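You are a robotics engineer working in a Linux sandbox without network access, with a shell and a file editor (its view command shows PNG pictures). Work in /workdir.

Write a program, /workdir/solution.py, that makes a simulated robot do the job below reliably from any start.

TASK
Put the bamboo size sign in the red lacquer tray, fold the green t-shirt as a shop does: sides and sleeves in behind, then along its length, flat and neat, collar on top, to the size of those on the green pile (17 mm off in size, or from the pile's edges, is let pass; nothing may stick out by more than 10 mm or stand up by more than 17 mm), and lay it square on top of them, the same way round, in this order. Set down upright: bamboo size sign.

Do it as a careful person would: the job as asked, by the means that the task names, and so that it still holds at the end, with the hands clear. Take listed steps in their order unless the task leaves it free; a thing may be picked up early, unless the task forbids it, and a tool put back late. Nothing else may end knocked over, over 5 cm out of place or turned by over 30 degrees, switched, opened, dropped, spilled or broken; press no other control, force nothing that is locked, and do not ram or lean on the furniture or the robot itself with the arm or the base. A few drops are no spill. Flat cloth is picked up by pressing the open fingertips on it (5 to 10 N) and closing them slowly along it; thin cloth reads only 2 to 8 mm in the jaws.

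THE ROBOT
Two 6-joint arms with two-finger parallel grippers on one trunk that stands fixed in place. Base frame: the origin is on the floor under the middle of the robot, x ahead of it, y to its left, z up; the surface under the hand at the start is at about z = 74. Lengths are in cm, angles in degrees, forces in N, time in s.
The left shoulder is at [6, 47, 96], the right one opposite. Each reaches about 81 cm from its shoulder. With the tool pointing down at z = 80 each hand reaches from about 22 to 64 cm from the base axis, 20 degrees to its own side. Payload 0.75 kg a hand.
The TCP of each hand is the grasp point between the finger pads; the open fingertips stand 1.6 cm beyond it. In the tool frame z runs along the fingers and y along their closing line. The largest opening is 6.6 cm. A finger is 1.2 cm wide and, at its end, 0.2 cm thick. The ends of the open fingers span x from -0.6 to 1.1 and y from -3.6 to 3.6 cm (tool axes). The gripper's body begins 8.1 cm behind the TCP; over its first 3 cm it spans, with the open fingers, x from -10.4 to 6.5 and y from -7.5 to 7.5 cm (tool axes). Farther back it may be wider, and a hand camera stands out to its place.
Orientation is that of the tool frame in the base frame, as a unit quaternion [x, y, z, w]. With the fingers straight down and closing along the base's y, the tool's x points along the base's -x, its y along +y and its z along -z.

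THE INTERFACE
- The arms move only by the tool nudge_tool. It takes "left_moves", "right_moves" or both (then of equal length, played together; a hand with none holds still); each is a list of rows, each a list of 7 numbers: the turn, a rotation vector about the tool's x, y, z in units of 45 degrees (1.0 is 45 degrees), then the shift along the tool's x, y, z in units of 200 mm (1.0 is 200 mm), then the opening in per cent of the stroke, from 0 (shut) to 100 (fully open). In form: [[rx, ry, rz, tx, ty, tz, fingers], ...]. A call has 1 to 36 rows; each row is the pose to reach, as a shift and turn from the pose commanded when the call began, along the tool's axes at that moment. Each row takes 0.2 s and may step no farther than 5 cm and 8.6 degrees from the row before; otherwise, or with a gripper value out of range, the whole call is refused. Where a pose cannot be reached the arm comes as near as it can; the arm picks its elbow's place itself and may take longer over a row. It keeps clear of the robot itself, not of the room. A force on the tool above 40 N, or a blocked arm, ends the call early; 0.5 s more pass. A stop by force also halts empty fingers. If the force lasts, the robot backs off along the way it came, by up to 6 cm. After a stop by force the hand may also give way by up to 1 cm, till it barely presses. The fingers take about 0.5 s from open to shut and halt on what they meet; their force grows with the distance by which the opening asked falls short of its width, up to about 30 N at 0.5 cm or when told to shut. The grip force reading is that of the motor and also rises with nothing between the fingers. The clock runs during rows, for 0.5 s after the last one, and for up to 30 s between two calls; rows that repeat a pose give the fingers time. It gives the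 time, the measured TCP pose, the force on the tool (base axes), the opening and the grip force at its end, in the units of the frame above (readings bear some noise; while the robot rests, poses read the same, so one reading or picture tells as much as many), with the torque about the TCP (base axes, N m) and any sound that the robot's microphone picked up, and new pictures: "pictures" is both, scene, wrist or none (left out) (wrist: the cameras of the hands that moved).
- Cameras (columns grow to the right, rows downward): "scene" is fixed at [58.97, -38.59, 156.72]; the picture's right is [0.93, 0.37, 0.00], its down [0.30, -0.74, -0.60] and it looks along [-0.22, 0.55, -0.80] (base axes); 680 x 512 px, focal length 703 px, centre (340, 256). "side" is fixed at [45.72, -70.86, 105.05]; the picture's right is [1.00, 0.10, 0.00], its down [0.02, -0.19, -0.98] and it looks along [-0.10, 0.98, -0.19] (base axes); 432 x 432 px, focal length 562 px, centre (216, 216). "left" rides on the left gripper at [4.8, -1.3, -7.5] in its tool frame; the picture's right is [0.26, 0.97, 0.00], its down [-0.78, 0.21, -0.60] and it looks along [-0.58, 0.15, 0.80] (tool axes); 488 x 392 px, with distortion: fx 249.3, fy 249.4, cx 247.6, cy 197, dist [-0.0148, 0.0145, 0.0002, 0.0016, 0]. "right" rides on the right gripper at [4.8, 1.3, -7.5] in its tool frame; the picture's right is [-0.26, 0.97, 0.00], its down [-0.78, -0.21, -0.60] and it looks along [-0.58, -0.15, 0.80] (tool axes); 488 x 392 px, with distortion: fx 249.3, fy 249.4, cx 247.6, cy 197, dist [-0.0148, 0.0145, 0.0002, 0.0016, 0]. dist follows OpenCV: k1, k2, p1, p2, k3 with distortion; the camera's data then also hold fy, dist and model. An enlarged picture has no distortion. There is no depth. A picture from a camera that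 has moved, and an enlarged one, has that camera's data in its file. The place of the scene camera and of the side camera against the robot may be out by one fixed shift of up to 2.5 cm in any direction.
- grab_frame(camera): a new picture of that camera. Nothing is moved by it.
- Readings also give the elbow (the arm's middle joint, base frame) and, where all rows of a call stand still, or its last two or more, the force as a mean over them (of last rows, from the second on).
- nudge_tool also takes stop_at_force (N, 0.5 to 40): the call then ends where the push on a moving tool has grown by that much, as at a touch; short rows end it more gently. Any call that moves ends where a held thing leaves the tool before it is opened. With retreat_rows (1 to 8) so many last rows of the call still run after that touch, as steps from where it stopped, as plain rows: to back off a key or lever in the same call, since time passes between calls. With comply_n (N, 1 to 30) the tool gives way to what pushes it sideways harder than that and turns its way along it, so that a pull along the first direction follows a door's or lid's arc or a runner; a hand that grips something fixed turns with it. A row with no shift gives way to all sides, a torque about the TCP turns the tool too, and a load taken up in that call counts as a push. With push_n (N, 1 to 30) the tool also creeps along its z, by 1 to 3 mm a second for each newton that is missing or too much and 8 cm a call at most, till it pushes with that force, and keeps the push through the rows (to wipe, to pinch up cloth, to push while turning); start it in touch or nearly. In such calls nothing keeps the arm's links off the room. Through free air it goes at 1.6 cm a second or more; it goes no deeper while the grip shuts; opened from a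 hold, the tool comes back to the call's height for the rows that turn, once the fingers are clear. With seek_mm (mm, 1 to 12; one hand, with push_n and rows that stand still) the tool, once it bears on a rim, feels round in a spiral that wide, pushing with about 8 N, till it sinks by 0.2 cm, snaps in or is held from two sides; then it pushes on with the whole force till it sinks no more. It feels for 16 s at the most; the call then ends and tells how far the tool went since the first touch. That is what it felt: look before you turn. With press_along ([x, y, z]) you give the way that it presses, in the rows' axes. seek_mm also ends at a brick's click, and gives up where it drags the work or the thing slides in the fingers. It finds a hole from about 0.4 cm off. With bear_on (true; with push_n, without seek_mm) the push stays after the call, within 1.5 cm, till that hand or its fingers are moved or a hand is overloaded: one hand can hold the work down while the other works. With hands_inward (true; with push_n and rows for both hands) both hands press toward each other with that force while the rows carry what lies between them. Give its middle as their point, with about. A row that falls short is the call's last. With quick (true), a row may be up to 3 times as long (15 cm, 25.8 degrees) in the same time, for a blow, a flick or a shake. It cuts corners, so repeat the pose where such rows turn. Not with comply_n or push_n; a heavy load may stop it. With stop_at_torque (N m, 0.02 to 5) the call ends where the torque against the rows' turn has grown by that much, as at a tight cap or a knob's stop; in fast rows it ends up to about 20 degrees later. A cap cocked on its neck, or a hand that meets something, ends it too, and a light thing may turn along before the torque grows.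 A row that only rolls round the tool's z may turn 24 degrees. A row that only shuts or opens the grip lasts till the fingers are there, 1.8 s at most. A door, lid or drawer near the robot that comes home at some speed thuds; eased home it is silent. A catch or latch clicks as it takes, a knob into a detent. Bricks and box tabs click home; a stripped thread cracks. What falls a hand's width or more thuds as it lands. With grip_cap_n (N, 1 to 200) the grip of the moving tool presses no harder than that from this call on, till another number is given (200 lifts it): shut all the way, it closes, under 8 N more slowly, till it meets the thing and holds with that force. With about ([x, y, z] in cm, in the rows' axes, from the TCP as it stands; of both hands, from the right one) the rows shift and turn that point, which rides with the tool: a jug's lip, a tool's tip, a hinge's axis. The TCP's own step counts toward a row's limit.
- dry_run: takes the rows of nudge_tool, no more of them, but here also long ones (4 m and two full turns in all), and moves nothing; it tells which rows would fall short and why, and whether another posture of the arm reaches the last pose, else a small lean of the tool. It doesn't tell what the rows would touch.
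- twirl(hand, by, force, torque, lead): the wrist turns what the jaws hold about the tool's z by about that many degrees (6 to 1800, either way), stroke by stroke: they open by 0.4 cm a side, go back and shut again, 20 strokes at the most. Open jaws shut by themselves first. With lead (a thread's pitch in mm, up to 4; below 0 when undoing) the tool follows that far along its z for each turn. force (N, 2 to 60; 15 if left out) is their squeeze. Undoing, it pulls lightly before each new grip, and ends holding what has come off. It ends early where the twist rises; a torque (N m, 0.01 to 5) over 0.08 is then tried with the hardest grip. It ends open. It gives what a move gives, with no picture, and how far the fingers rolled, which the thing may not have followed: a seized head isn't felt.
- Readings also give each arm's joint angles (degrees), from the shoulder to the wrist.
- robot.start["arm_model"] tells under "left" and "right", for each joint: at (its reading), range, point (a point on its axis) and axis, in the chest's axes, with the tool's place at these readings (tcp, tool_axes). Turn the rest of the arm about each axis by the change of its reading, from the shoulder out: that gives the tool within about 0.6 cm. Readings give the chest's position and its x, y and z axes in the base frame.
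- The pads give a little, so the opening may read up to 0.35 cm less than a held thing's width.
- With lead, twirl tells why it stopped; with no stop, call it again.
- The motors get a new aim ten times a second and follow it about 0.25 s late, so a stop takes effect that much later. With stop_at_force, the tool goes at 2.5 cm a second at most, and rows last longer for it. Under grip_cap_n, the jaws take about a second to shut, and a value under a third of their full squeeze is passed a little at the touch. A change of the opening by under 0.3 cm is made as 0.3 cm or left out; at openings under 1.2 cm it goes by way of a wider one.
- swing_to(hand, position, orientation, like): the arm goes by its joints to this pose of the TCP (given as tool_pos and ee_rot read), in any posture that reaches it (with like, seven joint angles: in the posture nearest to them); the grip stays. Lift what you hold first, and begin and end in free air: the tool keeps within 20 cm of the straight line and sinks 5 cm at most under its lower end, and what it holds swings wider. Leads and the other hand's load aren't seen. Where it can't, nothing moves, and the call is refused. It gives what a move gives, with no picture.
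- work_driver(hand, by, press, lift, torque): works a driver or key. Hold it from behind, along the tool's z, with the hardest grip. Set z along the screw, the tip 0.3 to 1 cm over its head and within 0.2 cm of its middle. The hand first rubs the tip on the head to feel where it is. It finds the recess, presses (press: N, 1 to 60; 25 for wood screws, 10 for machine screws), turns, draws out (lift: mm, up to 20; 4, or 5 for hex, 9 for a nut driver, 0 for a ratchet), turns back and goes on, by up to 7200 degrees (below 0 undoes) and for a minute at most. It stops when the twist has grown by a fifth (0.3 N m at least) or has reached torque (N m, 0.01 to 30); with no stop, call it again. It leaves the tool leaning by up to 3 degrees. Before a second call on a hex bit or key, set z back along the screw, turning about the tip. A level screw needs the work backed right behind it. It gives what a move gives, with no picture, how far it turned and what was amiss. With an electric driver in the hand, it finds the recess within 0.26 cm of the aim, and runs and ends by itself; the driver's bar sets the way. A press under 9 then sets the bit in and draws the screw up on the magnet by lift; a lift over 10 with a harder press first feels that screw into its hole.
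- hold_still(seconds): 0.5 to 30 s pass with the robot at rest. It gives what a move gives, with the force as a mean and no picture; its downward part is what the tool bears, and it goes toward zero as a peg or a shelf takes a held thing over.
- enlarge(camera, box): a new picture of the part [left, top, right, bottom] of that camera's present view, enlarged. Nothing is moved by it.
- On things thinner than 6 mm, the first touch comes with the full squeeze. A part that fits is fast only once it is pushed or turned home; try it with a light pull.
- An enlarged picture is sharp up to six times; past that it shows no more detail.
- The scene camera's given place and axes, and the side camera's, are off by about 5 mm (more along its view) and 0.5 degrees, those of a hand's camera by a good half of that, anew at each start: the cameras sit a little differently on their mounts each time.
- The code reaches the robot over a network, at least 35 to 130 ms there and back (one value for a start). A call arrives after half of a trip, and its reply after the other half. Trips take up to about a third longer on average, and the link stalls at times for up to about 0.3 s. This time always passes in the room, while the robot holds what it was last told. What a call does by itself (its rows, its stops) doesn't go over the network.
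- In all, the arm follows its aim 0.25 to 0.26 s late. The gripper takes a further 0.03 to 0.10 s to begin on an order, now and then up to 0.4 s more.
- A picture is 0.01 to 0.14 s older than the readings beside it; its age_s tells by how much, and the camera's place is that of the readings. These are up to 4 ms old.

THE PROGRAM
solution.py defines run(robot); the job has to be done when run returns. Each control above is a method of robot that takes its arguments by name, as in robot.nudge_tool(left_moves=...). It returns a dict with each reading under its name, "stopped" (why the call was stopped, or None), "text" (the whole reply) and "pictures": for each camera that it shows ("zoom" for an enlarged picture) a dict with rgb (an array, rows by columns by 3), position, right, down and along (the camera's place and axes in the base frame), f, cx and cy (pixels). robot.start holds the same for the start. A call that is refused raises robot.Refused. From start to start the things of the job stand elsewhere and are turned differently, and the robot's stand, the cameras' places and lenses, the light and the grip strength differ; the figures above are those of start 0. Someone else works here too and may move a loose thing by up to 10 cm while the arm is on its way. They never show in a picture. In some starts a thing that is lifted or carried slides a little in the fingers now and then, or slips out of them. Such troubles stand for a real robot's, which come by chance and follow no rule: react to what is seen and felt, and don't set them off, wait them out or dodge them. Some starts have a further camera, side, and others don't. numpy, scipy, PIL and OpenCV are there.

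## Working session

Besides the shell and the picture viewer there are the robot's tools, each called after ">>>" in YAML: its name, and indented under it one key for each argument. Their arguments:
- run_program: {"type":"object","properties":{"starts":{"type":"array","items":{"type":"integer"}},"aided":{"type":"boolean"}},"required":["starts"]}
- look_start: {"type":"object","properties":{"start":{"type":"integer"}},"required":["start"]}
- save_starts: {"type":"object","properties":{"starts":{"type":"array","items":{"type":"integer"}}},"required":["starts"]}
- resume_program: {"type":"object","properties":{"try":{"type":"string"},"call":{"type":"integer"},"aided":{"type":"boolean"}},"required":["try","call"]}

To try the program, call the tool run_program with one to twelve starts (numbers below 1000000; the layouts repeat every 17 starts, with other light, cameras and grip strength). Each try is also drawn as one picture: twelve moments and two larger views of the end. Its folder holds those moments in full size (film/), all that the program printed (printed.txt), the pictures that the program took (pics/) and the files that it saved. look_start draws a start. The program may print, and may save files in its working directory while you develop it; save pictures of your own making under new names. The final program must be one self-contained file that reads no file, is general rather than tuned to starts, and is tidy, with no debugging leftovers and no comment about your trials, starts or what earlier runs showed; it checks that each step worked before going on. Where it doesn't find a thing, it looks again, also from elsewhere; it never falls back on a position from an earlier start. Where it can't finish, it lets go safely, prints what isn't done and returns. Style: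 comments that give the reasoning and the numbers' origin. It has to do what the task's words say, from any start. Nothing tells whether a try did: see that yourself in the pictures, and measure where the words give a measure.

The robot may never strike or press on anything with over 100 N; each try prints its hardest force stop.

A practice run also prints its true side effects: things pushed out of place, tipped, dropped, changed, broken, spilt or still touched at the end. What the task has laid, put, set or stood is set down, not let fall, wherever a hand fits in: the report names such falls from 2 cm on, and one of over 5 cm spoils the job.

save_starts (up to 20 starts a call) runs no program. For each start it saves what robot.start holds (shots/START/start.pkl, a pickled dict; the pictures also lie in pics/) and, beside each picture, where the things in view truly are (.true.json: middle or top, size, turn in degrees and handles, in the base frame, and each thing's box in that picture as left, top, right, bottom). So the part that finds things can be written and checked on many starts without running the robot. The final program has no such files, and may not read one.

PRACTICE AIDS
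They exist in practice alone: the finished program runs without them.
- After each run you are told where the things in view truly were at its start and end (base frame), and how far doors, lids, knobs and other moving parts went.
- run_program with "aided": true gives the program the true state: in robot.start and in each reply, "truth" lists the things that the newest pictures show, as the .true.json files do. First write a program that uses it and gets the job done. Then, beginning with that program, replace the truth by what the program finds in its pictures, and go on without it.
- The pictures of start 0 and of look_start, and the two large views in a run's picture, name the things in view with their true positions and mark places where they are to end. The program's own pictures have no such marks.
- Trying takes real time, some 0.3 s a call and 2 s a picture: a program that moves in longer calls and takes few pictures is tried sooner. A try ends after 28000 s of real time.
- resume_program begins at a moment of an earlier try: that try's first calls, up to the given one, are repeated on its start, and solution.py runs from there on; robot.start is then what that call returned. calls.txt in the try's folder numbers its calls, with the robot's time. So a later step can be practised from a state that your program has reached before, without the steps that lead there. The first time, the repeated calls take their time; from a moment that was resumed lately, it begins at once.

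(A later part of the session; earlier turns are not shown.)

```bash
cd /workdir && grep -B1 "out of reach" runs/016_*/log.txt | cut -c9-330; grep -h -B0 "fold_first_side.pinch.shut" -A3 runs/01[0-6]_*/log.txt | grep -A3 -E "pinch.shut.*w=0\.(0|1[0-9]|2[0-5]) " | cut -c1-170; sed -n '/== move_sign/,/== turn_shirt/p' runs/016_start112/log.txt | cut -c1-200; sed -n '/== fold_in_half/,/== fetch/p' runs/016_start109/log.txt | cut -c1-200 | head -14
```

```text
_start102/log.txt-[88] fold_in_half.let_go.carry t=119.4 | l [25.5, 5.0, 76.1] F=[3, -4, -5] w=2.44 g=0 | r [25.0, -7.8, 77.2] F=[3, 5, -4] w=2.38 g=0
_start102/log.txt:   TEXT ["left hand out of reach, approached as far as the arm can: row 2 (row 2: the arm would meet the robot's body; short by 1.0 cm and 0.0 degrees)"]

_start102/log.txt-[134] lay_on_pile.let_go.carry t=167.3 | l [22.7, 30.1, 80.2] F=[3, -3, -2] w=3.04 g=0 | r [22.6, 16.3, 79.4] F=[5, 12, -2] w=3.0 g=0
_start102/log.txt:   TEXT ["left hand out of reach, approached as far as the arm can: row 2 (row 2: the arm would meet the robot's body; short by 1.3 cm and 0.0 degrees)"]

_start103/log.txt-[135] attempt.lay_on_pile t=175.4 | l [23.4, 29.9, 83.8] F=[-4, 3, 1] w=1.95 g=0 | r [22.7, 18.5, 84.9] F=[-1, -5, 0] w=1.99 g=0
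_start103/log.txt:   TEXT ['right hand out of reach, approached as far as the arm can: row 3 (row 3: joint 2 at its end (1 is at the shoulder); short by 1.0 cm and 0.0 degrees)']

_start105/log.txt-[136] attempt.lay_on_pile t=165.2 | l [22.8, 34.3, 85.7] F=[-5, 1, 0] w=3.23 g=0 | r [23.1, 20.6, 85.8] F=[-2, -8, 1] w=3.21 g=0
_start105/log.txt:   TEXT ['right hand out of reach, approached as far as the arm can: row 1 (row 1: joint 2 at its end (1 is at the shoulder); short by 0.4 cm and 2.0 degrees)', 'stops so far: 1, the hardest at 40 N']
_start105/log.txt-[137] attempt.lay_on_pile.shift t=166.0 | l [23.3, 34.1, 84.9] F=[2, 1, 2] w=2.04 g=0 | r [23.1, 20.6, 85.8] F=[-2, -7, 1] w=2.02 g=0
_start105/log.txt:   TEXT ['right hand out of reach, approached as far as the arm can: row 1 (row 1: joint 2 at its end (1 is at the shoulder); short by 1.1 cm and 1.0 degrees)', 'stops so far: 1, the hardest at 40 N']

_start106/log.txt-[134] lay_on_pile.let_go.carry t=168.8 | l [21.8, 30.7, 80.8] F=[3, -4, -1] w=2.97 g=0 | r [23.0, 16.1, 79.5] F=[4, 11, -3] w=2.97 g=0
_start106/log.txt:   TEXT ["left hand out of reach, approached as far as the arm can: row 2 (row 2: the arm would meet the robot's body; short by 0.5 cm and 0.0 degrees)", 'right hand out of reach, approached as far as the arm can: row 2 (row 2: joint 6 at its end (1 is at the shoulder); short by 1.2 cm and 1.0 degrees)'

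_start109/log.txt-[148] lay_on_pile.let_go.carry t=177.8 | l [20.9, 32.1, 80.4] F=[4, -1, -2] w=2.98 g=0 | r [22.0, 18.4, 79.2] F=[6, 14, -2] w=2.93 g=0
_start109/log.txt:   TEXT ["right hand out of reach, approached as far as the arm can: row 2 (row 2: the arm would meet the robot's body; short by 0.4 cm and 0.0 degrees)", 'stops so far: 1, the hardest at 40 N']

_start110/log.txt-[132] lay_on_pile.let_go.carry t=162.7 | l [20.5, 30.7, 80.3] F=[5, -1, -3] w=3.06 g=0 | r [20.6, 17.5, 79.2] F=[6, 15, -3] w=2.94 g=0
_start110/log.txt:   TEXT ["left hand out of reach, approached as far as the arm can: row 2 (row 2: the arm would meet the robot's body; short by 2.0 cm and 0.0 degrees)", "right hand out of reach, approached as far as the arm can: row 2 (row 2: the arm would meet the robot's body; short by 2.0 cm and 0.0 degrees)"]

_start112/log.txt-[136] attempt.lay_on_pile t=171.2 | l [28.9, 28.3, 84.3] F=[-4, 1, 0] w=2.02 g=0 | r [30.0, 14.1, 83.8] F=[-4, -5, 2] w=1.98 g=0
_start112/log.txt:   TEXT ['right hand out of reach, approached as far as the arm can: row 3 (row 3: joint 2 at its end (1 is at the shoulder); short by 0.5 cm and 2.0 degrees)']
[36] fold_first_side.pinch.shut t=47.5 | l [34.8, 8.5, 74.1] F=[-2, 2, 9] w=0.62 g=5 | r [32.0, -26.5, 74.2] F=[-2, -3, 8] w=0.0 g=14
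[37] _run_code.fold_first_side.carry t=49.3 STOP=stopped in row 4 (right hand): the held thing left the tool; the commanded pose is now the measured one | l [34.1, 9.3, 8
   TEXT ['stopped in row 4 (right hand): the held thing left the tool; the commanded pose is now the measured one']
[38] _run_code.fold_first_side.carry t=56.6 | l [60.8, 10.0, 75.9] F=[2, -3, 2] w=0.31 g=25 | r [60.6, -25.6, 75.2] F=[-9, -4, 2] w=0.0 g=15
--
[36] fold_first_side.pinch.shut t=44.3 | l [43.0, 6.7, 74.2] F=[-5, 6, 8] w=0.3 g=33 | r [37.4, -26.0, 74.3] F=[2, 1, 10] w=0.21 g=25
[37] _run_code.fold_first_side.carry t=48.2 | l [23.6, 9.7, 111.6] F=[0, 0, -3] w=0.3 g=32 | r [23.7, -25.9, 112.5] F=[0, 1, -3] w=0.21 g=25
[38] _run_code.fold_first_side.carry t=53.6 | l [60.9, 9.5, 75.5] F=[2, -2, 2] w=0.3 g=33 | r [60.6, -25.5, 75.3] F=[-8, -4, 3] w=0.21 g=25
[39] _run_module_as_main._run_code.fold_first_side t=54.6 | l [60.9, 9.6, 75.1] F=[5, -4, 1] w=2.39 g=0 | r [60.7, -25.5, 75.4] F=[-9, -4, 3] w=2.39 g=0
--
[36] fold_first_side.pinch.shut t=42.0 | l [35.8, 7.8, 74.3] F=[-2, 2, 8] w=0.35 g=23 | r [33.4, -25.8, 74.2] F=[-2, -3, 9] w=0.23 g=27
[37] _run_code.fold_first_side.carry t=45.3 | l [23.7, 9.7, 111.8] F=[1, -2, -4] w=0.35 g=23 | r [23.4, -25.8, 112.5] F=[0, 2, -3] w=0.2 g=27
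[38] _run_code.fold_first_side.carry t=50.5 | l [60.8, 9.2, 75.7] F=[2, -3, 1] w=0.35 g=23 | r [60.2, -25.0, 75.4] F=[-9, -3, 2] w=0.2 g=26
[39] _run_module_as_main._run_code.fold_first_side t=51.9 | l [61.0, 9.6, 75.5] F=[-5, 5, 1] w=2.46 g=0 | r [60.5, -25.2, 75.4] F=[-3, -1, 1] w=2.42 g=0
--
[36] fold_first_side.pinch.shut t=51.2 | l [36.5, 7.8, 74.3] F=[0, 1, 9] w=0.59 g=4 | r [32.8, -25.7, 74.2] F=[0, -1, 9] w=0.22 g=33
[37] _run_code.fold_first_side.carry t=54.5 | l [23.9, 9.6, 111.7] F=[0, -2, -4] w=0.3 g=33 | r [23.5, -26.1, 112.4] F=[1, 1, -4] w=0.22 g=34
[38] _run_code.fold_first_side.carry t=59.7 | l [61.2, 9.4, 75.7] F=[0, -2, 2] w=0.3 g=33 | r [60.2, -25.2, 75.3] F=[-8, -4, 2] w=0.18 g=33
[39] _run_module_as_main._run_code.fold_first_side t=60.6 | l [61.3, 9.6, 75.5] F=[3, -2, 2] w=2.41 g=0 | r [60.4, -25.3, 75.3] F=[-9, -4, 2] w=2.41 g=0
--
[36] fold_first_side.pinch.shut t=45.0 | l [46.5, 4.2, 74.1] F=[5, -6, 10] w=0.34 g=25 | r [41.2, -26.5, 74.3] F=[0, -1, 9] w=0.17 g=25
[37] fold_first_side.carry t=49.5 | l [23.9, 10.4, 111.7] F=[0, 0, -4] w=0.31 g=25 | r [23.5, -25.8, 112.3] F=[2, 1, -4] w=0.17 g=25
[38] fold_first_side.carry t=54.6 | l [61.3, 10.3, 75.4] F=[-3, 1, 3] w=0.31 g=25 | r [60.7, -25.3, 75.0] F=[-10, -4, 2] w=0.17 g=25
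[39] fold_first_side t=55.6 | l [61.5, 10.4, 75.4] F=[0, -2, 2] w=2.41 g=0 | r [60.9, -25.3, 75.1] F=[-2, -1, 2] w=2.38 g=0
--
[36] fold_first_side.pinch.shut t=49.8 | l [41.5, 7.1, 74.1] F=[-3, 3, 10] w=0.45 g=6 | r [41.4, -27.2, 74.3] F=[0, 1, 11] w=0.22 g=21
[37] attempt.fold_first_side.check_grip t=50.6 | l [41.5, 7.2, 74.1] F=[-2, 4, 9] w=0.45 g=6 | r [41.4, -27.2, 74.3] F=[0, 0, 11] w=0.22 g=21
[38] fold_first_side.check_grip.shift t=51.4 | l [41.1, 7.6, 74.1] F=[6, -8, -1] w=0.42 g=5 | r [40.8, -27.6, 74.6] F=[5, 4, -5] w=0.22 g=20
[39] attempt.fold_first_side.check_grip t=53.0 | l [41.1, 7.6, 74.2] F=[-1, 2, 1] w=4.98 g=0 | r [40.6, -27.7, 74.6] F=[2, 0, -4] w=4.98 g=0
--
[36] fold_first_side.pinch.shut t=49.3 | l [41.3, 7.3, 74.1] F=[-3, 3, 9] w=0.56 g=5 | r [41.3, -27.1, 74.3] F=[0, 0, 9] w=0.22 g=23
[37] attempt.fold_first_side.check_grip t=50.1 | l [41.3, 7.3, 74.1] F=[-2, 3, 10] w=0.56 g=4 | r [41.3, -27.1, 74.3] F=[1, 1, 8] w=0.22 g=23
[38] fold_first_side.check_grip.shift t=50.9 | l [40.9, 7.6, 74.1] F=[6, -8, 0] w=0.53 g=3 | r [40.7, -27.5, 74.7] F=[4, 3, -3] w=0.2 g=22
[39] attempt.fold_first_side.check_grip t=52.3 | l [41.0, 7.6, 74.1] F=[3, -4, 1] w=4.98 g=0 | r [40.6, -27.6, 74.7] F=[4, 2, -3] w=4.98 g=0
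--
[36] fold_first_side.pinch.shut t=43.5 | l [37.2, 7.8, 74.1] F=[1, 1, 10] w=0.21 g=27 | r [36.6, -25.7, 74.2] F=[-1, 0, 9] w=0.36 g=23
[37] fold_first_side.check_grip.shift t=44.3 | l [36.9, 8.2, 74.1] F=[6, -8, -1] w=0.21 g=27 | r [36.1, -26.0, 74.7] F=[5, 3, -4] w=0.36 g=23
[38] attempt.fold_first_side.check_grip t=45.5 | l [36.7, 8.2, 74.2] F=[3, -5, 2] w=4.99 g=0 | r [36.1, -26.1, 74.7] F=[3, 2, -3] w=4.99 g=0
[39] fold_first_side.check_grip.shift t=46.6 | l [36.4, 8.7, 80.3] F=[0, 0, -4] w=4.99 g=0 | r [35.8, -26.4, 81.2] F=[-1, 0, -3] w=4.99 g=0
--
[36] fold_first_side.pinch.shut t=42.9 | l [33.9, 8.3, 74.4] F=[0, 1, 11] w=0.32 g=24 | r [35.5, -26.5, 74.2] F=[-2, -2, 9] w=0.21 g=23
[37] fold_first_side.check_grip.shift t=43.7 | l [33.6, 8.6, 74.4] F=[3, -3, 0] w=0.32 g=24 | r [35.0, -26.8, 74.5] F=[4, 3, -4] w=0.21 g=23
[38] attempt.fold_first_side.check_grip t=50.0 | l [33.6, 8.7, 74.5] F=[1, -2, 0] w=5.04 g=0 | r [35.0, -26.8, 74.5] F=[-2, -1, 0] w=5.0 g=0
[39] fold_first_side.check_grip.shift t=51.1 | l [33.3, 9.2, 80.8] F=[0, -1, -4] w=5.05 g=0 | r [34.6, -27.1, 81.6] F=[0, 1, -4] w=5.0 g=0
== move_sign (after call 4) cpu=0.5
  # sign match 0.82 [1.0] [38.04, 29.62, -78.4]
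[5] attempt.move_sign.travel t=4.4 | l [37.7, 32.6, 89.0] F=[2, -1, 3] w=6.59 g=0
  # sign near [0.98, 0.58, 0.03] [37.9, 29.36, -78.57] [0.23, 0.07, 0.7, -1.3, -0.19, 0.64]
[7] attempt.move_sign t=6.1 | l [37.8, 28.9, 79.5] F=[1, -2, 3] w=6.59 g=0
[9] attempt.move_sign t=7.7 | l [37.8, 28.9, 79.4] F=[1, -1, 2] w=2.94 g=23
[10] attempt.move_sign.shift t=8.7 | l [37.0, 29.2, 81.4] F=[1, 0, -5] w=2.94 g=23
  # sign width 2.94 1.24
[11] attempt.move_sign t=11.4 | l [62.3, 29.5, 81.2] F=[-12, 1, 0] w=2.94 g=23
  # tray [0.86] [62.46, 30.55, -80.98] [0.25, -0.1, 0.14, -0.54, -0.4, -0.07]
[15] attempt.move_sign t=13.1 | l [62.5, 29.5, 77.3] F=[1, -1, 2] w=2.94 g=23
[16] attempt.move_sign.shift t=14.9 | l [62.5, 29.6, 75.8] F=[-12, 2, 7] w=2.94 g=23
[17] attempt.move_sign t=16.7 | l [62.4, 29.6, 75.8] F=[-7, 1, 0] w=5.54 g=0
[18] attempt.move_sign.shift t=18.1 | l [61.9, 29.6, 82.4] F=[1, 0, -4] w=5.54 g=0
[19] move_sign.look.travel t=20.3 | l [31.3, 38.5, 115.2] F=[1, 0, -3] w=6.59 g=0 | r [40.0, -37.1, 113.8] F=[-2, -1, -2] w=6.59 g=0
  # placed 0.65 [0.84] [62.64, 30.23, -72.58]
== turn_shirt (after call 22) cpu=0.8
== fold_in_half (after call 84) cpu=2.7
  # strip 0.67 [55.15, -0.21, 183.51] [17.19, 17.66]
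[85] clamp.hover.travel t=117.5 | l [55.1, 5.4, 84.1] F=[-12, 6, 1] w=5.19 g=0 | r [55.3, -5.6, 83.5] F=[1, 0, 2] w=5.21 g=0
[86] fold_in_half.clamp.hover t=118.8 | l [55.4, 5.3, 76.8] F=[-11, 7, 3] w=5.19 g=0 | r [55.2, -5.6, 76.2] F=[-9, -5, 2] w=5.21 g=0
  # hand error left [-0.39, -0.25, 0.02, -0.41, 0.15, -1.37] [0.21, 0.0, 0.0]
  # hand error right [-0.3, -0.17, 0.04, -0.04, 0.11, -0.15] [0.16, 0.0, 0.0]
[89] clamp.press.shift t=121.3 | l [55.2, 5.6, 75.2] F=[-1, 0, 8] w=5.24 g=1 | r [55.4, -5.7, 74.6] F=[-2, -2, 7] w=5.22 g=1
[92] fold_in_half.clamp.shut t=123.2 | l [53.1, 5.6, 75.4] F=[10, -5, 7] w=0.68 g=5 | r [53.2, -5.8, 74.6] F=[10, 4, 6] w=0.67 g=4
[95] attempt.fold_in_half.check_grip t=124.1 | l [53.1, 5.6, 75.4] F=[10, -5, 8] w=0.68 g=5 | r [53.1, -5.8, 74.6] F=[10, 5, 6] w=0.67 g=4
[96] attempt.fold_in_half.carry t=130.2 | l [30.6, 3.6, 79.6] F=[1, 1, 3] w=0.36 g=24 | r [30.4, -6.6, 80.0] F=[2, 1, 2] w=0.4 g=24
[97] attempt.fold_in_half.carry t=131.9 | l [29.3, 3.3, 76.3] F=[1, 0, 2] w=0.36 g=24 | r [29.2, -6.7, 76.7] F=[1, 0, 2] w=0.4 g=24
[98] attempt.fold_in_half.let_go t=132.9 | l [29.3, 3.3, 76.3] F=[0, 0, 2] w=2.36 g=0 | r [29.1, -6.7, 76.6] F=[1, 0, 3] w=2.39 g=0
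[100] fold_in_half.let_go.carry t=134.5 | l [25.1, 3.6, 83.3] F=[2, -2, -4] w=2.36 g=0 | r [25.3, -7.4, 83.4] F=[2, 3, -4] w=2.39 g=0
[101] attempt.fold_in_half t=135.7 | l [34.6, 18.7, 96.7] F=[-2, 0, -1] w=2.36 g=0 | r [34.3, -19.6, 96.0] F=[0, 0, -2] w=2.39 g=0
```

```bash
cd /workdir && ls && cat build.sh && cat p0_head.py && cat p2_arm.py
```

```text
build.sh
c1.py
c2.py
c3.py
chain.py
dev.py
e5.py
e6.py
e7.py
ed.py
ends.py
fin.py
kin.py
lib0.py
lib1.py
lib2.py
mock.py
old
p0_head.py
p1_vis.py
p2_arm.py
p3_job.py
pics
rl.py
runs
sheet.py
shots
solution.py
start0
sv.py
t10.py
t11.py
t12.py
t13.py
t14.py
t15.py
t16.py
t3.py
t5.py
t6.py
t7.py
t8.py
t9.py
tops.py
v
var.py
vis.py
who.py
cat p0_head.py p1_vis.py p2_arm.py p3_job.py dev.py var.py > solution.py
"""Move the size sign to the tray, fold the t-shirt and lay it on the pile.

Plan: the sign goes to the tray. The shirt is slid a quarter turn, so that each
hand has one end of it. Lifted along the first fold line and laid down the other
way, it lies on its face with one side folded in. The second side is folded over,
the strip is slid another quarter turn, and its collar half is folded onto the hem
half. The left hand then draws the packet onto the pile.

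Lengths are in cm and angles in degrees, in the base frame. A hand's pose is that of
the point between its fingertips.
"""
import cv2
import numpy as np
from scipy.spatial import cKDTree
from scipy.spatial.transform import Rotation

HANDS = ("left", "right")
TABLE = 74.0
UP = np.array([0.0, 0.0, 1.0])


class Failed(Exception):
    """A step can't be finished; the text says why."""


class Missed(Failed):
    """A step went wrong in a way that allows another try."""


# ---------------------------------------------------------------- geometry

def vec(*values):
    return np.array(values, float)


def at(point, z):
    return vec(point[0], point[1], z)


def heading(angle):
    return vec(np.cos(np.radians(angle)), np.sin(np.radians(angle)), 0)


def bearing(v):
    return np.degrees(np.arctan2(v[1], v[0]))


def wrap(angle, period=360):
    return (angle + period / 2) % period - period / 2


def about(axis, angle):
    return Rotation.from_rotvec(axis / np.linalg.norm(axis) * np.radians(angle)).as_matrix()


def lean(angle, toward):
    """The turn that makes hanging fingers point `angle` toward the bearing `toward`."""
    return about(np.cross(heading(toward), UP), angle)


def down(yaw):
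    """Fingers straight down, closing across the bearing `yaw`; the camera looks along it."""
    return about(UP, yaw) @ np.diag([-1.0, 1.0, -1.0])


# ---------------------------------------------------------------- moving

FINGERTIP = 1.6   # beyond the TCP
STROKE = 6.6      # the largest opening
SHOULDER = {"left": vec(6, 47, 96), "right": vec(6, -47, 96)}


def spare_reach(hand, tip, turn):
    """How much farther the wrist could go. From the arm model: links of 30.6 and 30 cm, 21.6 cm
    from wrist to fingertips, and an upper arm that can't sink under 4.6 cm above the shoulder."""
    wrist = tip - 21.6 * turn[:, 2] - SHOULDER[hand]
    if wrist[2] > 9:
        return 60.3 - np.linalg.norm(wrist)
    return 30.25 + np.sqrt(max(30 ** 2 - (wrist[2] - 4.6) ** 2, 0)) - np.hypot(*wrist[:2])


def within_reach(hand, tip, turn):
    """The pose, with the fingers leant away from the shoulder as far as it takes to get there."""
    away = bearing(tip - SHOULDER[hand])
    turns = [lean(angle, away) @ turn for angle in range(0, 61, 2)]
    return tip, max(turns, key=lambda t: min(spare_reach(hand, tip, t), 1.5))


class Arms:
    """Moves both arms through poses of the base frame, keeping track of what was commanded."""

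    def __init__(self, robot):
        self.robot, self.readings = robot, robot.start
        self.aim = {hand: self.pose(hand) for hand in HANDS}
        self.opening = {hand: self.width(hand) for hand in HANDS}

    def pose(self, hand):
        turn = Rotation.from_quat(self.readings[hand + "_ee_rot"]).as_matrix()
        return vec(*self.readings[hand + "_tool_pos"]) + FINGERTIP * turn[:, 2], turn

    def tip(self, hand):
        return self.pose(hand)[0]

    def width(self, hand):
        return self.readings[hand + "_width"]

    def lag(self, hand):
        """How far the soft arm rests from its aim."""
        return self.aim[hand][0] - self.tip(hand)

    def move(self, ways, speed=14, rows=1, hold=0, **options):
        """Go through each hand's list of (tip, turn, opening); what is left out or None stays.

        Each leg takes at least `rows` rows, and the last pose is kept for `hold` more.
        Returns whether the end was reached."""
        most_turn = 22 if options.get("quick") else 8  # degrees a row, under the limits 25.8 and 8.6
        paths = {hand: [(*self.aim[hand], self.opening[hand])] for hand in ways}
        for leg in zip(*ways.values()):
            ends = {hand: [old if new is None else new for old, new in zip(paths[hand][-1], (*goal, None, None))]
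                    for hand, goal in zip(ways, leg)}
            twists = {hand: Rotation.from_matrix(paths[hand][-1][1].T @ ends[hand][1]).as_rotvec() for hand in ways}
            count = int(np.ceil(max(rows, *(np.linalg.norm(ends[h][0] - paths[h][-1][0]) / (0.2 * speed) for h in ways),
                                    *(np.degrees(np.linalg.norm(twists[h])) / most_turn for h in ways))))
            for hand, (end, _, final) in ends.items():
                tip, turn, opening = paths[hand][-1]
                for t in np.arange(1, count + 1) / count:
                    # The fingers shut by degrees but open at once: small steps open are slow.
                    paths[hand].append((tip + t * (end - tip), turn @ cv2.Rodrigues(t * twists[hand])[0],
                                        max(final, opening + t * (final - opening))))
        paths = {hand: path[1:] + path[-1:] * hold for hand, path in paths.items()}
        length = len(next(iter(paths.values())))
        return all(self.send({hand: path[k:k + 36] for hand, path in paths.items()}, options)
                   for k in range(0, length, 36))

    def send(self, paths, options):
        moves = {}
        for hand, path in paths.items():
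            start, axes = self.aim[hand]
            moves[hand + "_moves"] = [
                [*(Rotation.from_matrix(axes.T @ turn).as_rotvec(degrees=True) / 45).tolist(),
                 *(axes.T @ (tip - start - FINGERTIP * (turn[:, 2] - axes[:, 2])) / 20).tolist(),
                 float(np.clip(100 * opening / STROKE, 0, 100))] for tip, turn, opening in path]
        reply = self.robot.nudge_tool(**moves, **options)
        self.readings = {**self.readings, **reply}
        arrived = not reply["stopped"] and "out of reach" not in reply["text"]
        for hand, path in paths.items():
            tip, turn, self.opening[hand] = path[-1]
            if not arrived:
                tip, turn = self.pose(hand)
            elif "push_n" in options:
                # Pressing has moved the aim; the arm gives about 1.1 mm a newton.
                tip = tip + turn[:, 2] * (self.tip(hand)[2] - 0.11 * options["push_n"] - tip[2]) / turn[2, 2]
            self.aim[hand] = tip, turn
        return arrived

    def travel(self, ways, **options):
        """Go fast through free air. The wrists roll by way of straight ahead, where they have no stop."""
        def halfway(start, end):
            yaws = [bearing(-turn[:, 0]) for turn in (start[1], end[1])]
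            turned = about(UP, (yaws[1] - yaws[0]) / 2)
            return (start[0] + end[0]) / 2, Rotation.from_matrix([turned @ start[1], turned.T @ end[1]]).mean().as_matrix(), *end[2:]

        return self.move({hand: [halfway(self.aim[hand], way[0]), *way] for hand, way in ways.items()},
                         speed=45, quick=True, **options)

    def shift(self, steps, opening=None, **options):
        return self.move({hand: [(*within_reach(hand, self.aim[hand][0] + step, self.aim[hand][1]), opening)]
                          for hand, step in steps.items()}, **options)

    def settle(self, hand, tip, turn):
        """Go to a pose by the joints, which also makes the commanded pose known again."""
        reply = self.robot.swing_to(hand=hand, position=(tip - FINGERTIP * turn[:, 2]).tolist(),
                                    orientation=Rotation.from_matrix(turn).as_quat().tolist(),
                                    like=self.robot.start[hand + "_joint angles"])
        self.readings = {**self.readings, **reply}
        self.aim[hand] = tip, turn
```

```bash
cd /workdir && cat p1_vis.py
```

```text
# ---------------------------------------------------------------- seeing

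def mirrored(half):
    """A closed anticlockwise outline from its left half, listed from the hem to the neck."""
    return [(a, -b) for a, b in half] + half[-2::-1]


def rectangle(length, width):
    return mirrored([(-length / 2, 0), (-length / 2, width / 2), (length / 2, width / 2), (length / 2, 0)])


# Measured outlines. The shirt's is (along, across) from the middle of its hem: hem
# corner, armpit, both ends of the cuff, shoulder seam, collar.
SHIRT = mirrored([(0, 0), (0, 16.55), (26.4, 16.55), (24.8, 20.7), (33.7, 26.0), (34.85, 25.1),
                  (40.4, 15.6), (44.25, 6.5), (45.3, 5.35), (44.35, 3.2), (43.8, 0)])
# A shirt of the pile, from its middle, with its collar ahead; it is 22.9 x 18.9 x 2.1 overall.
FOLDED = [(-11.05, 0), (-10.6, -8.2), (-7.7, -9.0), (-1.4, -9.2), (8.6, -8.9), (9.6, -5.7), (10.8, -5.0),
          (9.7, -2.7), (9.3, 0), (9.7, 2.7), (10.9, 5.1), (9.9, 5.9), (8.6, 8.8), (5.5, 9.3), (-1.4, 9.25),
          (-5.9, 8.7), (-8.9, 8.55), (-10.5, 7.7), (-11.05, 0)]
FOLDED_LENGTH, FOLDED_WIDTH = 22.9, 18.9
PILE_TOP = TABLE + 4.2
SIGN_LENGTH, SIGN_THICKNESS, SIGN_HEIGHT = 9.0, 3.0, 5.5
TRAY_LENGTH, TRAY_WIDTH, TRAY_RIM, TRAY_FLOOR = 15.6, 10.0, 1.3, 0.5


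class Shape:
    """An upright prism of one colour: outline points with outward normals, heights, a pose."""

    def __init__(self, colour, points, normals, levels, pose=(0, 0, 0)):
        self.colour, self.points, self.normals, self.levels = colour, points, normals, levels
        self.pose = vec(*pose)
        self.tree = cKDTree(points)

    @classmethod
    def polygon(cls, colour, corners, levels):
        points, normals = [], []
        for p, q in zip(np.array(corners), np.array(corners[1:])):
            length = np.linalg.norm(q - p)
            steps = int(length / 0.15) + 1
            points += [p + (q - p) * (k + 0.5) / steps for k in range(steps)]
            normals += [vec(q[1] - p[1], p[0] - q[0]) / length] * steps
        return cls(colour, np.array(points), np.array(normals), levels)

    def part(self, wanted=lambda along, across: along < np.inf):
        """A copy, with only the stretch of the outline that is wanted."""
        keep = wanted(*self.points.T)
        return Shape(self.colour, self.points[keep], self.normals[keep], self.levels, self.pose)

    @property
    def yaw(self):
        return self.pose[2]

    def point(self, along=0.0, across=0.0, z=TABLE):
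        return at(self.pose, z) + along * heading(self.yaw) + across * heading(self.yaw + 90)

    def local(self, points):
        return (points[..., :2] - self.pose[:2]) @ self.axes()

    def axes(self):
        c, s, _ = heading(self.yaw)
        return np.array([[c, -s], [s, c]])

    def graze(self, origin, rays):
        """How far each ray passes outside the prism (0 on its silhouette), where, the normal
        there, and how far that place lies beside the nearest stretch of the outline."""
        reach = (np.array(self.levels)[:, None] - origin[2]) / rays[:, 2]
        hits = origin + reach[..., None] * rays
        local = self.local(hits)
        distance, nearest = self.tree.query(local)
        normals = self.normals[nearest]
        outward = ((local - self.points[nearest]) * normals).sum(-1)
        best = np.argmin(np.copysign(distance, outward), 0), np.arange(len(rays))
        beside = np.sqrt(np.maximum(distance[best] ** 2 - outward[best] ** 2, 0))
        return outward[best], hits[best], normals[best] @ self.axes().T, beside


def table_colour(picture):
    """The grey of the table and wall in this camera, which gives its colour cast and brightness."""
    rgb = picture["rgb"][::4, ::4].reshape(-1, 3).astype(np.float32)
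    grey = rgb[np.ptp(rgb, axis=1) < 0.18 * rgb.max(1)]
    return np.median(grey[grey[:, 1] > 0.65 * np.percentile(grey[:, 1], 90)], 0)


class View:
    """A picture sorted into colours, with its camera.

    `error` is how far the camera truly lies from where it is read: a shift, and a turn about
    `pivot`. It is expected within `spread` (cm, degrees) of the value first given.
    """

    def __init__(self, picture, grey, pivot, spread, error=None):
        self.picture, self.pivot = picture, pivot
        self.spread = np.repeat(spread, 3)
        self.expected = np.zeros(6) if error is None else error
        self.error = self.expected.copy()
        self.lens = np.array([[picture["f"], 0, picture["cx"] - 0.5],
                              [0, picture.get("fy", picture["f"]), picture["cy"] - 0.5], [0, 0, 1]])
        self.distortion = np.array(picture.get("dist", np.zeros(5)), float)
        r, g, b = cv2.split(cv2.GaussianBlur(picture["rgb"].astype(np.float32), (0, 0), 0.9) / grey)
        # Each threshold lies about halfway between the thing and the table. Of the warm
        # colours, the lacquer has a hue of 0.06, the tea towel 0.14 and the bamboo 0.6.
        warm = (r - b) / (r + 0.06) - 0.27
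        hue = (g - b) / np.maximum(r - b, 0.02)
        self.strength = {"green": (g - np.maximum(r, (r + b) / 2)) / (g + 0.06) - 0.11,
                         "red": warm, "wood": warm}
        self.masks = {"green": self.cleaned(self.strength["green"] > 0),
                      "red": self.cleaned((warm > 0) & (cv2.medianBlur(hue, 5) < 0.11)),
                      "wood": self.cleaned((warm > 0) & (hue > 0.42))}
        self.white = (np.minimum(r, b) > 0.9) & (self.strength["green"] < 0)
        # The robot is black, and hides what is behind it.
        dark = (np.maximum(r, g) < 0.48) & ~self.masks["green"] & ~self.masks["red"] & ~self.masks["wood"]
        dark = cv2.morphologyEx(dark.astype(np.uint8), cv2.MORPH_OPEN, np.ones((5, 5)))
        self.hidden = cv2.dilate(dark, np.ones((9, 9))) > 0
        self.hidden[:3] = self.hidden[-3:] = self.hidden[:, :3] = self.hidden[:, -3:] = True
        self.traced = {}

    @staticmethod
    def cleaned(mask):
        """The mask without specks and holes (the print, the label)."""
        mask = cv2.morphologyEx(mask.astype(np.uint8), cv2.MORPH_OPEN, np.ones((3, 3)))
        contours = cv2.findContours(mask, cv2.RETR_EXTERNAL, cv2.CHAIN_APPROX_NONE)[0]
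        large = [c for c in contours if cv2.contourArea(c) > 120]
        return cv2.drawContours(np.zeros_like(mask), large, -1, 1, -1) > 0

    def camera(self):
        """The camera's corrected place, and its axes as columns."""
        turn = cv2.Rodrigues(np.radians(self.error[3:]))[0]
        axes = np.column_stack([self.picture[k] for k in ("right", "down", "along")])
        return self.pivot + self.error[:3] + turn @ (self.picture["position"] - self.pivot), turn @ axes

    def unproject(self, pixels):
        """Rays through pixels, in the camera's axes."""
        if not len(pixels):
            return np.zeros((0, 3))
        flat = cv2.undistortPoints(np.array(pixels, float)[:, None], self.lens, self.distortion)[:, 0]
        return np.column_stack([flat, np.ones(len(flat))])

    def trace(self, colour):
        """Rays through the unhidden edge of a colour, and through the pixels just outside it."""
        if colour not in self.traced:
            mask = self.masks[colour].astype(np.uint8)
            edge, outside = [np.zeros((0, 2))], [np.zeros((0, 2))]
            for contour in cv2.findContours(mask, cv2.RETR_EXTERNAL, cv2.CHAIN_APPROX_NONE)[0]:
                p = contour[:, 0]
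                out = (np.roll(p, -4, 0) - np.roll(p, 4, 0))[:, ::-1] * vec(-1, 1)
                out /= np.maximum(np.linalg.norm(out, axis=1, keepdims=True), 1e-6)
                keep = ~self.hidden[p[:, 1], p[:, 0]] & (np.arange(len(p)) % 2 == 0)
                p, out = p[keep], out[keep]
                q = np.rint(p + out).astype(int)
                here, there = (self.strength[colour][s[:, 1], s[:, 0]] for s in (p, q))
                p = p + (q - p) * np.clip(here / np.maximum(here - there, 1e-3), 0, 1)[:, None]
                edge.append(p)
                outside.append(p + out)
            edge, outside = self.unproject(np.vstack(edge)), self.unproject(np.vstack(outside))
            falling = edge @ self.camera()[1][2] < -0.3 * np.linalg.norm(edge, axis=1)
            self.traced[colour] = edge[falling], outside[falling]
        return self.traced[colour]

    def on_plane(self, rays, z):
        origin, axes = self.camera()
        rays = rays @ axes.T
        return origin[:2] + rays[:, :2] * ((z - origin[2]) / rays[:, 2])[:, None]

    def evidence(self, colour, points):
        """For each point: 1 if it shows the colour, -1 if another, 0 if it isn't seen."""
        origin, axes = self.camera()
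        seen = (points - origin) @ axes @ self.lens.T
        depth = np.maximum(seen[..., 2], 1e-3)
        rows, columns = self.hidden.shape
        u = np.clip(np.rint(seen[..., 0] / depth), 0, columns - 1).astype(int)
        v = np.clip(np.rint(seen[..., 1] / depth), 0, rows - 1).astype(int)
        return np.where(self.hidden[v, u], 0, np.where(self.masks[colour][v, u], 1, -1))


def search(views, shape, yaws, step=0.5):
    """Set the shape to the place on the table that matches it best; return the match (1 at most)."""
    x, y = np.meshgrid(np.arange(-15, 110, step), np.arange(-75, 95, step), indexing="ij")
    grid = np.stack([x, y, np.full_like(x, np.mean(shape.levels))], -1)
    votes = np.array([v.evidence(shape.colour, grid) for v in views])
    seen = (votes.sum(0) / np.maximum(np.abs(votes).sum(0), 1)).astype(np.float32)
    middle = (shape.points.min(0) + shape.points.max(0)) / 2
    border = round(2.5 / step)
    half = int(np.linalg.norm(shape.points - middle, axis=1).max() / step) + border
    best = -np.inf, None
    for yaw in yaws:
        shape.pose = vec(0, 0, yaw)
        outline = np.rint((shape.points - middle) @ shape.axes().T / step + half).astype(np.int32)
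        inside = cv2.fillPoly(np.zeros((2 * half + 1,) * 2, np.float32), [outline[:, ::-1].copy()], 1)
        around = cv2.dilate(inside, np.ones((2 * border + 1,) * 2)) - inside
        match = cv2.matchTemplate(seen, (inside / inside.sum() - around / around.sum()) / 2, cv2.TM_CCORR)
        i, j = np.unravel_index(match.argmax(), match.shape)
        if match[i, j] > best[0]:
            best = match[i, j], vec(*(grid[i + half, j + half, :2] - shape.axes() @ middle), yaw)
    shape.pose = best[1]
    return best[0]


def adjust(views, free, fixed=(), scales=(3, 1.5, 0.8, 0.4, 0.2, 0.15), drift=(10, 10, 30)):
    """Move the free shapes and the cameras till the silhouettes meet the edges in the pictures.

    Gauss-Newton steps with Cauchy weights of a shrinking scale (cm); `drift` is how far the
    shapes are expected to move. Returns the share of each shape's outline that edges confirm.
    """
    shapes = [*free, *fixed]
    first = [s.pose.copy() for s in free]
    spread = np.concatenate([v.spread for v in views] + [drift] * len(free))
    confirmed = {}
    for scale in np.repeat(scales, 3):
        offset = np.concatenate([v.error - v.expected for v in views] + [s.pose - p for s, p in zip(free, first)])
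        matrix, slope = np.diag(spread ** -2.0), offset / spread ** 2
        confirmed = {s: [np.full((1, 2), 1e3)] for s in shapes}
        for i, view in enumerate(views):
            origin, axes = view.camera()
            for colour in {s.colour for s in shapes}:
                rays = view.trace(colour)[0] @ axes.T
                if not len(rays):
                    continue
                alike = [s for s in shapes if s.colour == colour]
                grazes = [s.graze(origin, rays) for s in alike]
                owner = np.argmin([np.copysign(np.hypot(g[0], g[3]), g[0]) for g in grazes], 0)
                for k, (shape, (miss, hit, normal, beside)) in enumerate(zip(alike, grazes)):
                    use = (owner == k) & (beside < 0.4) & (np.abs(miss) < 3 * scale)
                    miss, hit, normal, ray = miss[use], hit[use], normal[use], rays[use]
                    push = np.column_stack([normal, -(normal * ray[:, :2]).sum(1) / ray[:, 2]])
                    jacobian = np.zeros((len(miss), len(spread)))
                    jacobian[:, 6 * i:6 * i + 3] = push
                    jacobian[:, 6 * i + 3:6 * i + 6] = np.radians(np.cross(hit - view.pivot, push))
                    if shape in free:
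                        j = 6 * len(views) + 3 * free.index(shape)
                        arm = hit[:, :2] - shape.pose[:2]
                        jacobian[:, j:j + 2] = -normal
                        jacobian[:, j + 2] = np.radians(arm[:, 1] * normal[:, 0] - arm[:, 0] * normal[:, 1])
                    # Neighbouring edge points err together, so each counts as if 0.4 cm uncertain.
                    weight = 1 / (1 + (miss / scale) ** 2) / (0.4 ** 2 + (3 * scale) ** 2) / (push ** 2).sum(1)
                    matrix += jacobian.T @ (jacobian * weight[:, None])
                    slope += jacobian.T @ (weight * miss)
                    confirmed[shape].append(shape.local(hit))
        step = -np.linalg.solve(matrix, slope)
        for i, view in enumerate(views):
            view.error += step[6 * i:6 * i + 6]
        for shape, change in zip(free, step[6 * len(views):].reshape(-1, 3)):
            shape.pose += change
    return [np.mean(cKDTree(np.vstack(confirmed[s])).query(s.points)[0] < 0.7) for s in shapes]


def flat_shirt():
    return Shape.polygon("green", SHIRT, [TABLE + 0.25])


def folded_shirt(top):
    return Shape.polygon("green", FOLDED, [top - 1.6, top - 0.6])


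def tray_shape():
    return Shape.polygon("red", rectangle(TRAY_LENGTH, TRAY_WIDTH), [TABLE, TABLE + TRAY_RIM])


def sign_shape(foot):
    return Shape.polygon("wood", rectangle(SIGN_LENGTH, SIGN_THICKNESS), foot + np.linspace(0, SIGN_HEIGHT, 12))


def cloth_outline(views, pile, low, high):
    """The edge of the cloth as it lies, without the pile. A camera sees an edge that faces it
    at the height `low`, and one that faces away at `high`."""
    points, normals = [], []
    for view in views:
        edge, outside = view.trace("green")
        origin, axes = view.camera()
        clear = np.ones(len(edge), bool)
        for shirt in pile:
            miss, _, _, beside = shirt.graze(origin, edge @ axes.T)
            clear &= (miss > 0) & (np.hypot(miss, beside) > 1.5)
        edge, outside = edge[clear], outside[clear]
        foot = view.on_plane(edge, low)
        normal = view.on_plane(outside, low) - foot
        # Perspective keeps tangents, not normals, so the normal is found from the tangent.
        along = edge + np.cross(UP, outside - edge)
        tangent = view.on_plane(along, low) - foot
        normal -= tangent * ((normal * tangent).sum(1) / (tangent ** 2).sum(1).clip(1e-12))[:, None]
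        normal /= np.linalg.norm(normal, axis=1, keepdims=True).clip(1e-9)
        facing = ((origin[:2] - foot) * normal).sum(1) > 0
        points.append(np.where(facing[:, None], foot, view.on_plane(edge, high)))
        normals.append(normal)
    if sum(map(len, points)) < 50:
        raise Failed("the t-shirt is not in sight")
    return Shape("green", np.vstack(points), np.vstack(normals), [low, high])


def lay_along(shape, outline, reach=8, swing=28):
    """Move the shape, by up to `reach` cm and `swing` degrees, to where it best follows the outline."""
    tree = cKDTree(np.hstack([outline.points, 2 * outline.normals]))
    shifts = np.mgrid[-reach:reach + 1, -reach:reach + 1].reshape(2, -1).T
    middle = shape.points.mean(0)
    places, first = shape.point(*middle)[:2] + shifts, shape.yaw
    best = np.inf, None
    for twist in range(-swing, swing + 1, 4):
        shape.pose[2] = first + twist
        points = places[:, None] + (shape.points[::7] - middle) @ shape.axes().T
        normals = np.broadcast_to(2 * shape.normals[::7] @ shape.axes().T, points.shape)
        misses = tree.query(np.concatenate([points, normals], -1), distance_upper_bound=1.5)[0].clip(0, 1.5)
        # Of equal fits, the nearest is taken.
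        costs = misses.mean(1) + 0.005 * np.hypot(*shifts.T) + 0.001 * abs(twist)
        if costs.min() < best[0]:
            best = costs.min(), vec(*(places[costs.argmin()] - shape.axes() @ middle), shape.yaw)
    shape.pose = best[1]


def side_of(outline, frame, facing, start, end):
    """The straight side of an outline whose normal is `facing` degrees from the frame's axis, as
    its distance from the frame's origin at both ends of the stretch from `start` to `end`.

    The stretch is counted along the frame's axis for a long side, and across it for an end."""
    out = heading(frame.yaw + facing)[:2]
    position = frame.local(outline.points)[:, 0 if facing % 180 else 1]
    use = (outline.normals @ out > 0.75) & (position > start) & (position < end)
    if use.sum() < 5:
        raise Failed("an edge of the t-shirt is not where it should be")
    share = (position[use] - start) / (end - start) - 0.5
    distance = (outline.points[use] - frame.pose[:2]) @ out
    level, rise = np.median(distance), 0.0
    for scale in (1.5, 1, 0.6, 0.4, 0.4):
        weight = 1 / (1 + ((distance - level - rise * share) / scale) ** 2)
        basis = np.column_stack([np.ones_like(share), share])
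        level, rise = np.linalg.solve(basis.T @ (basis * weight[:, None]) + np.diag([0, 0.05]),
                                      basis.T @ (weight * distance))
    return vec(level - rise / 2, level + rise / 2)
```

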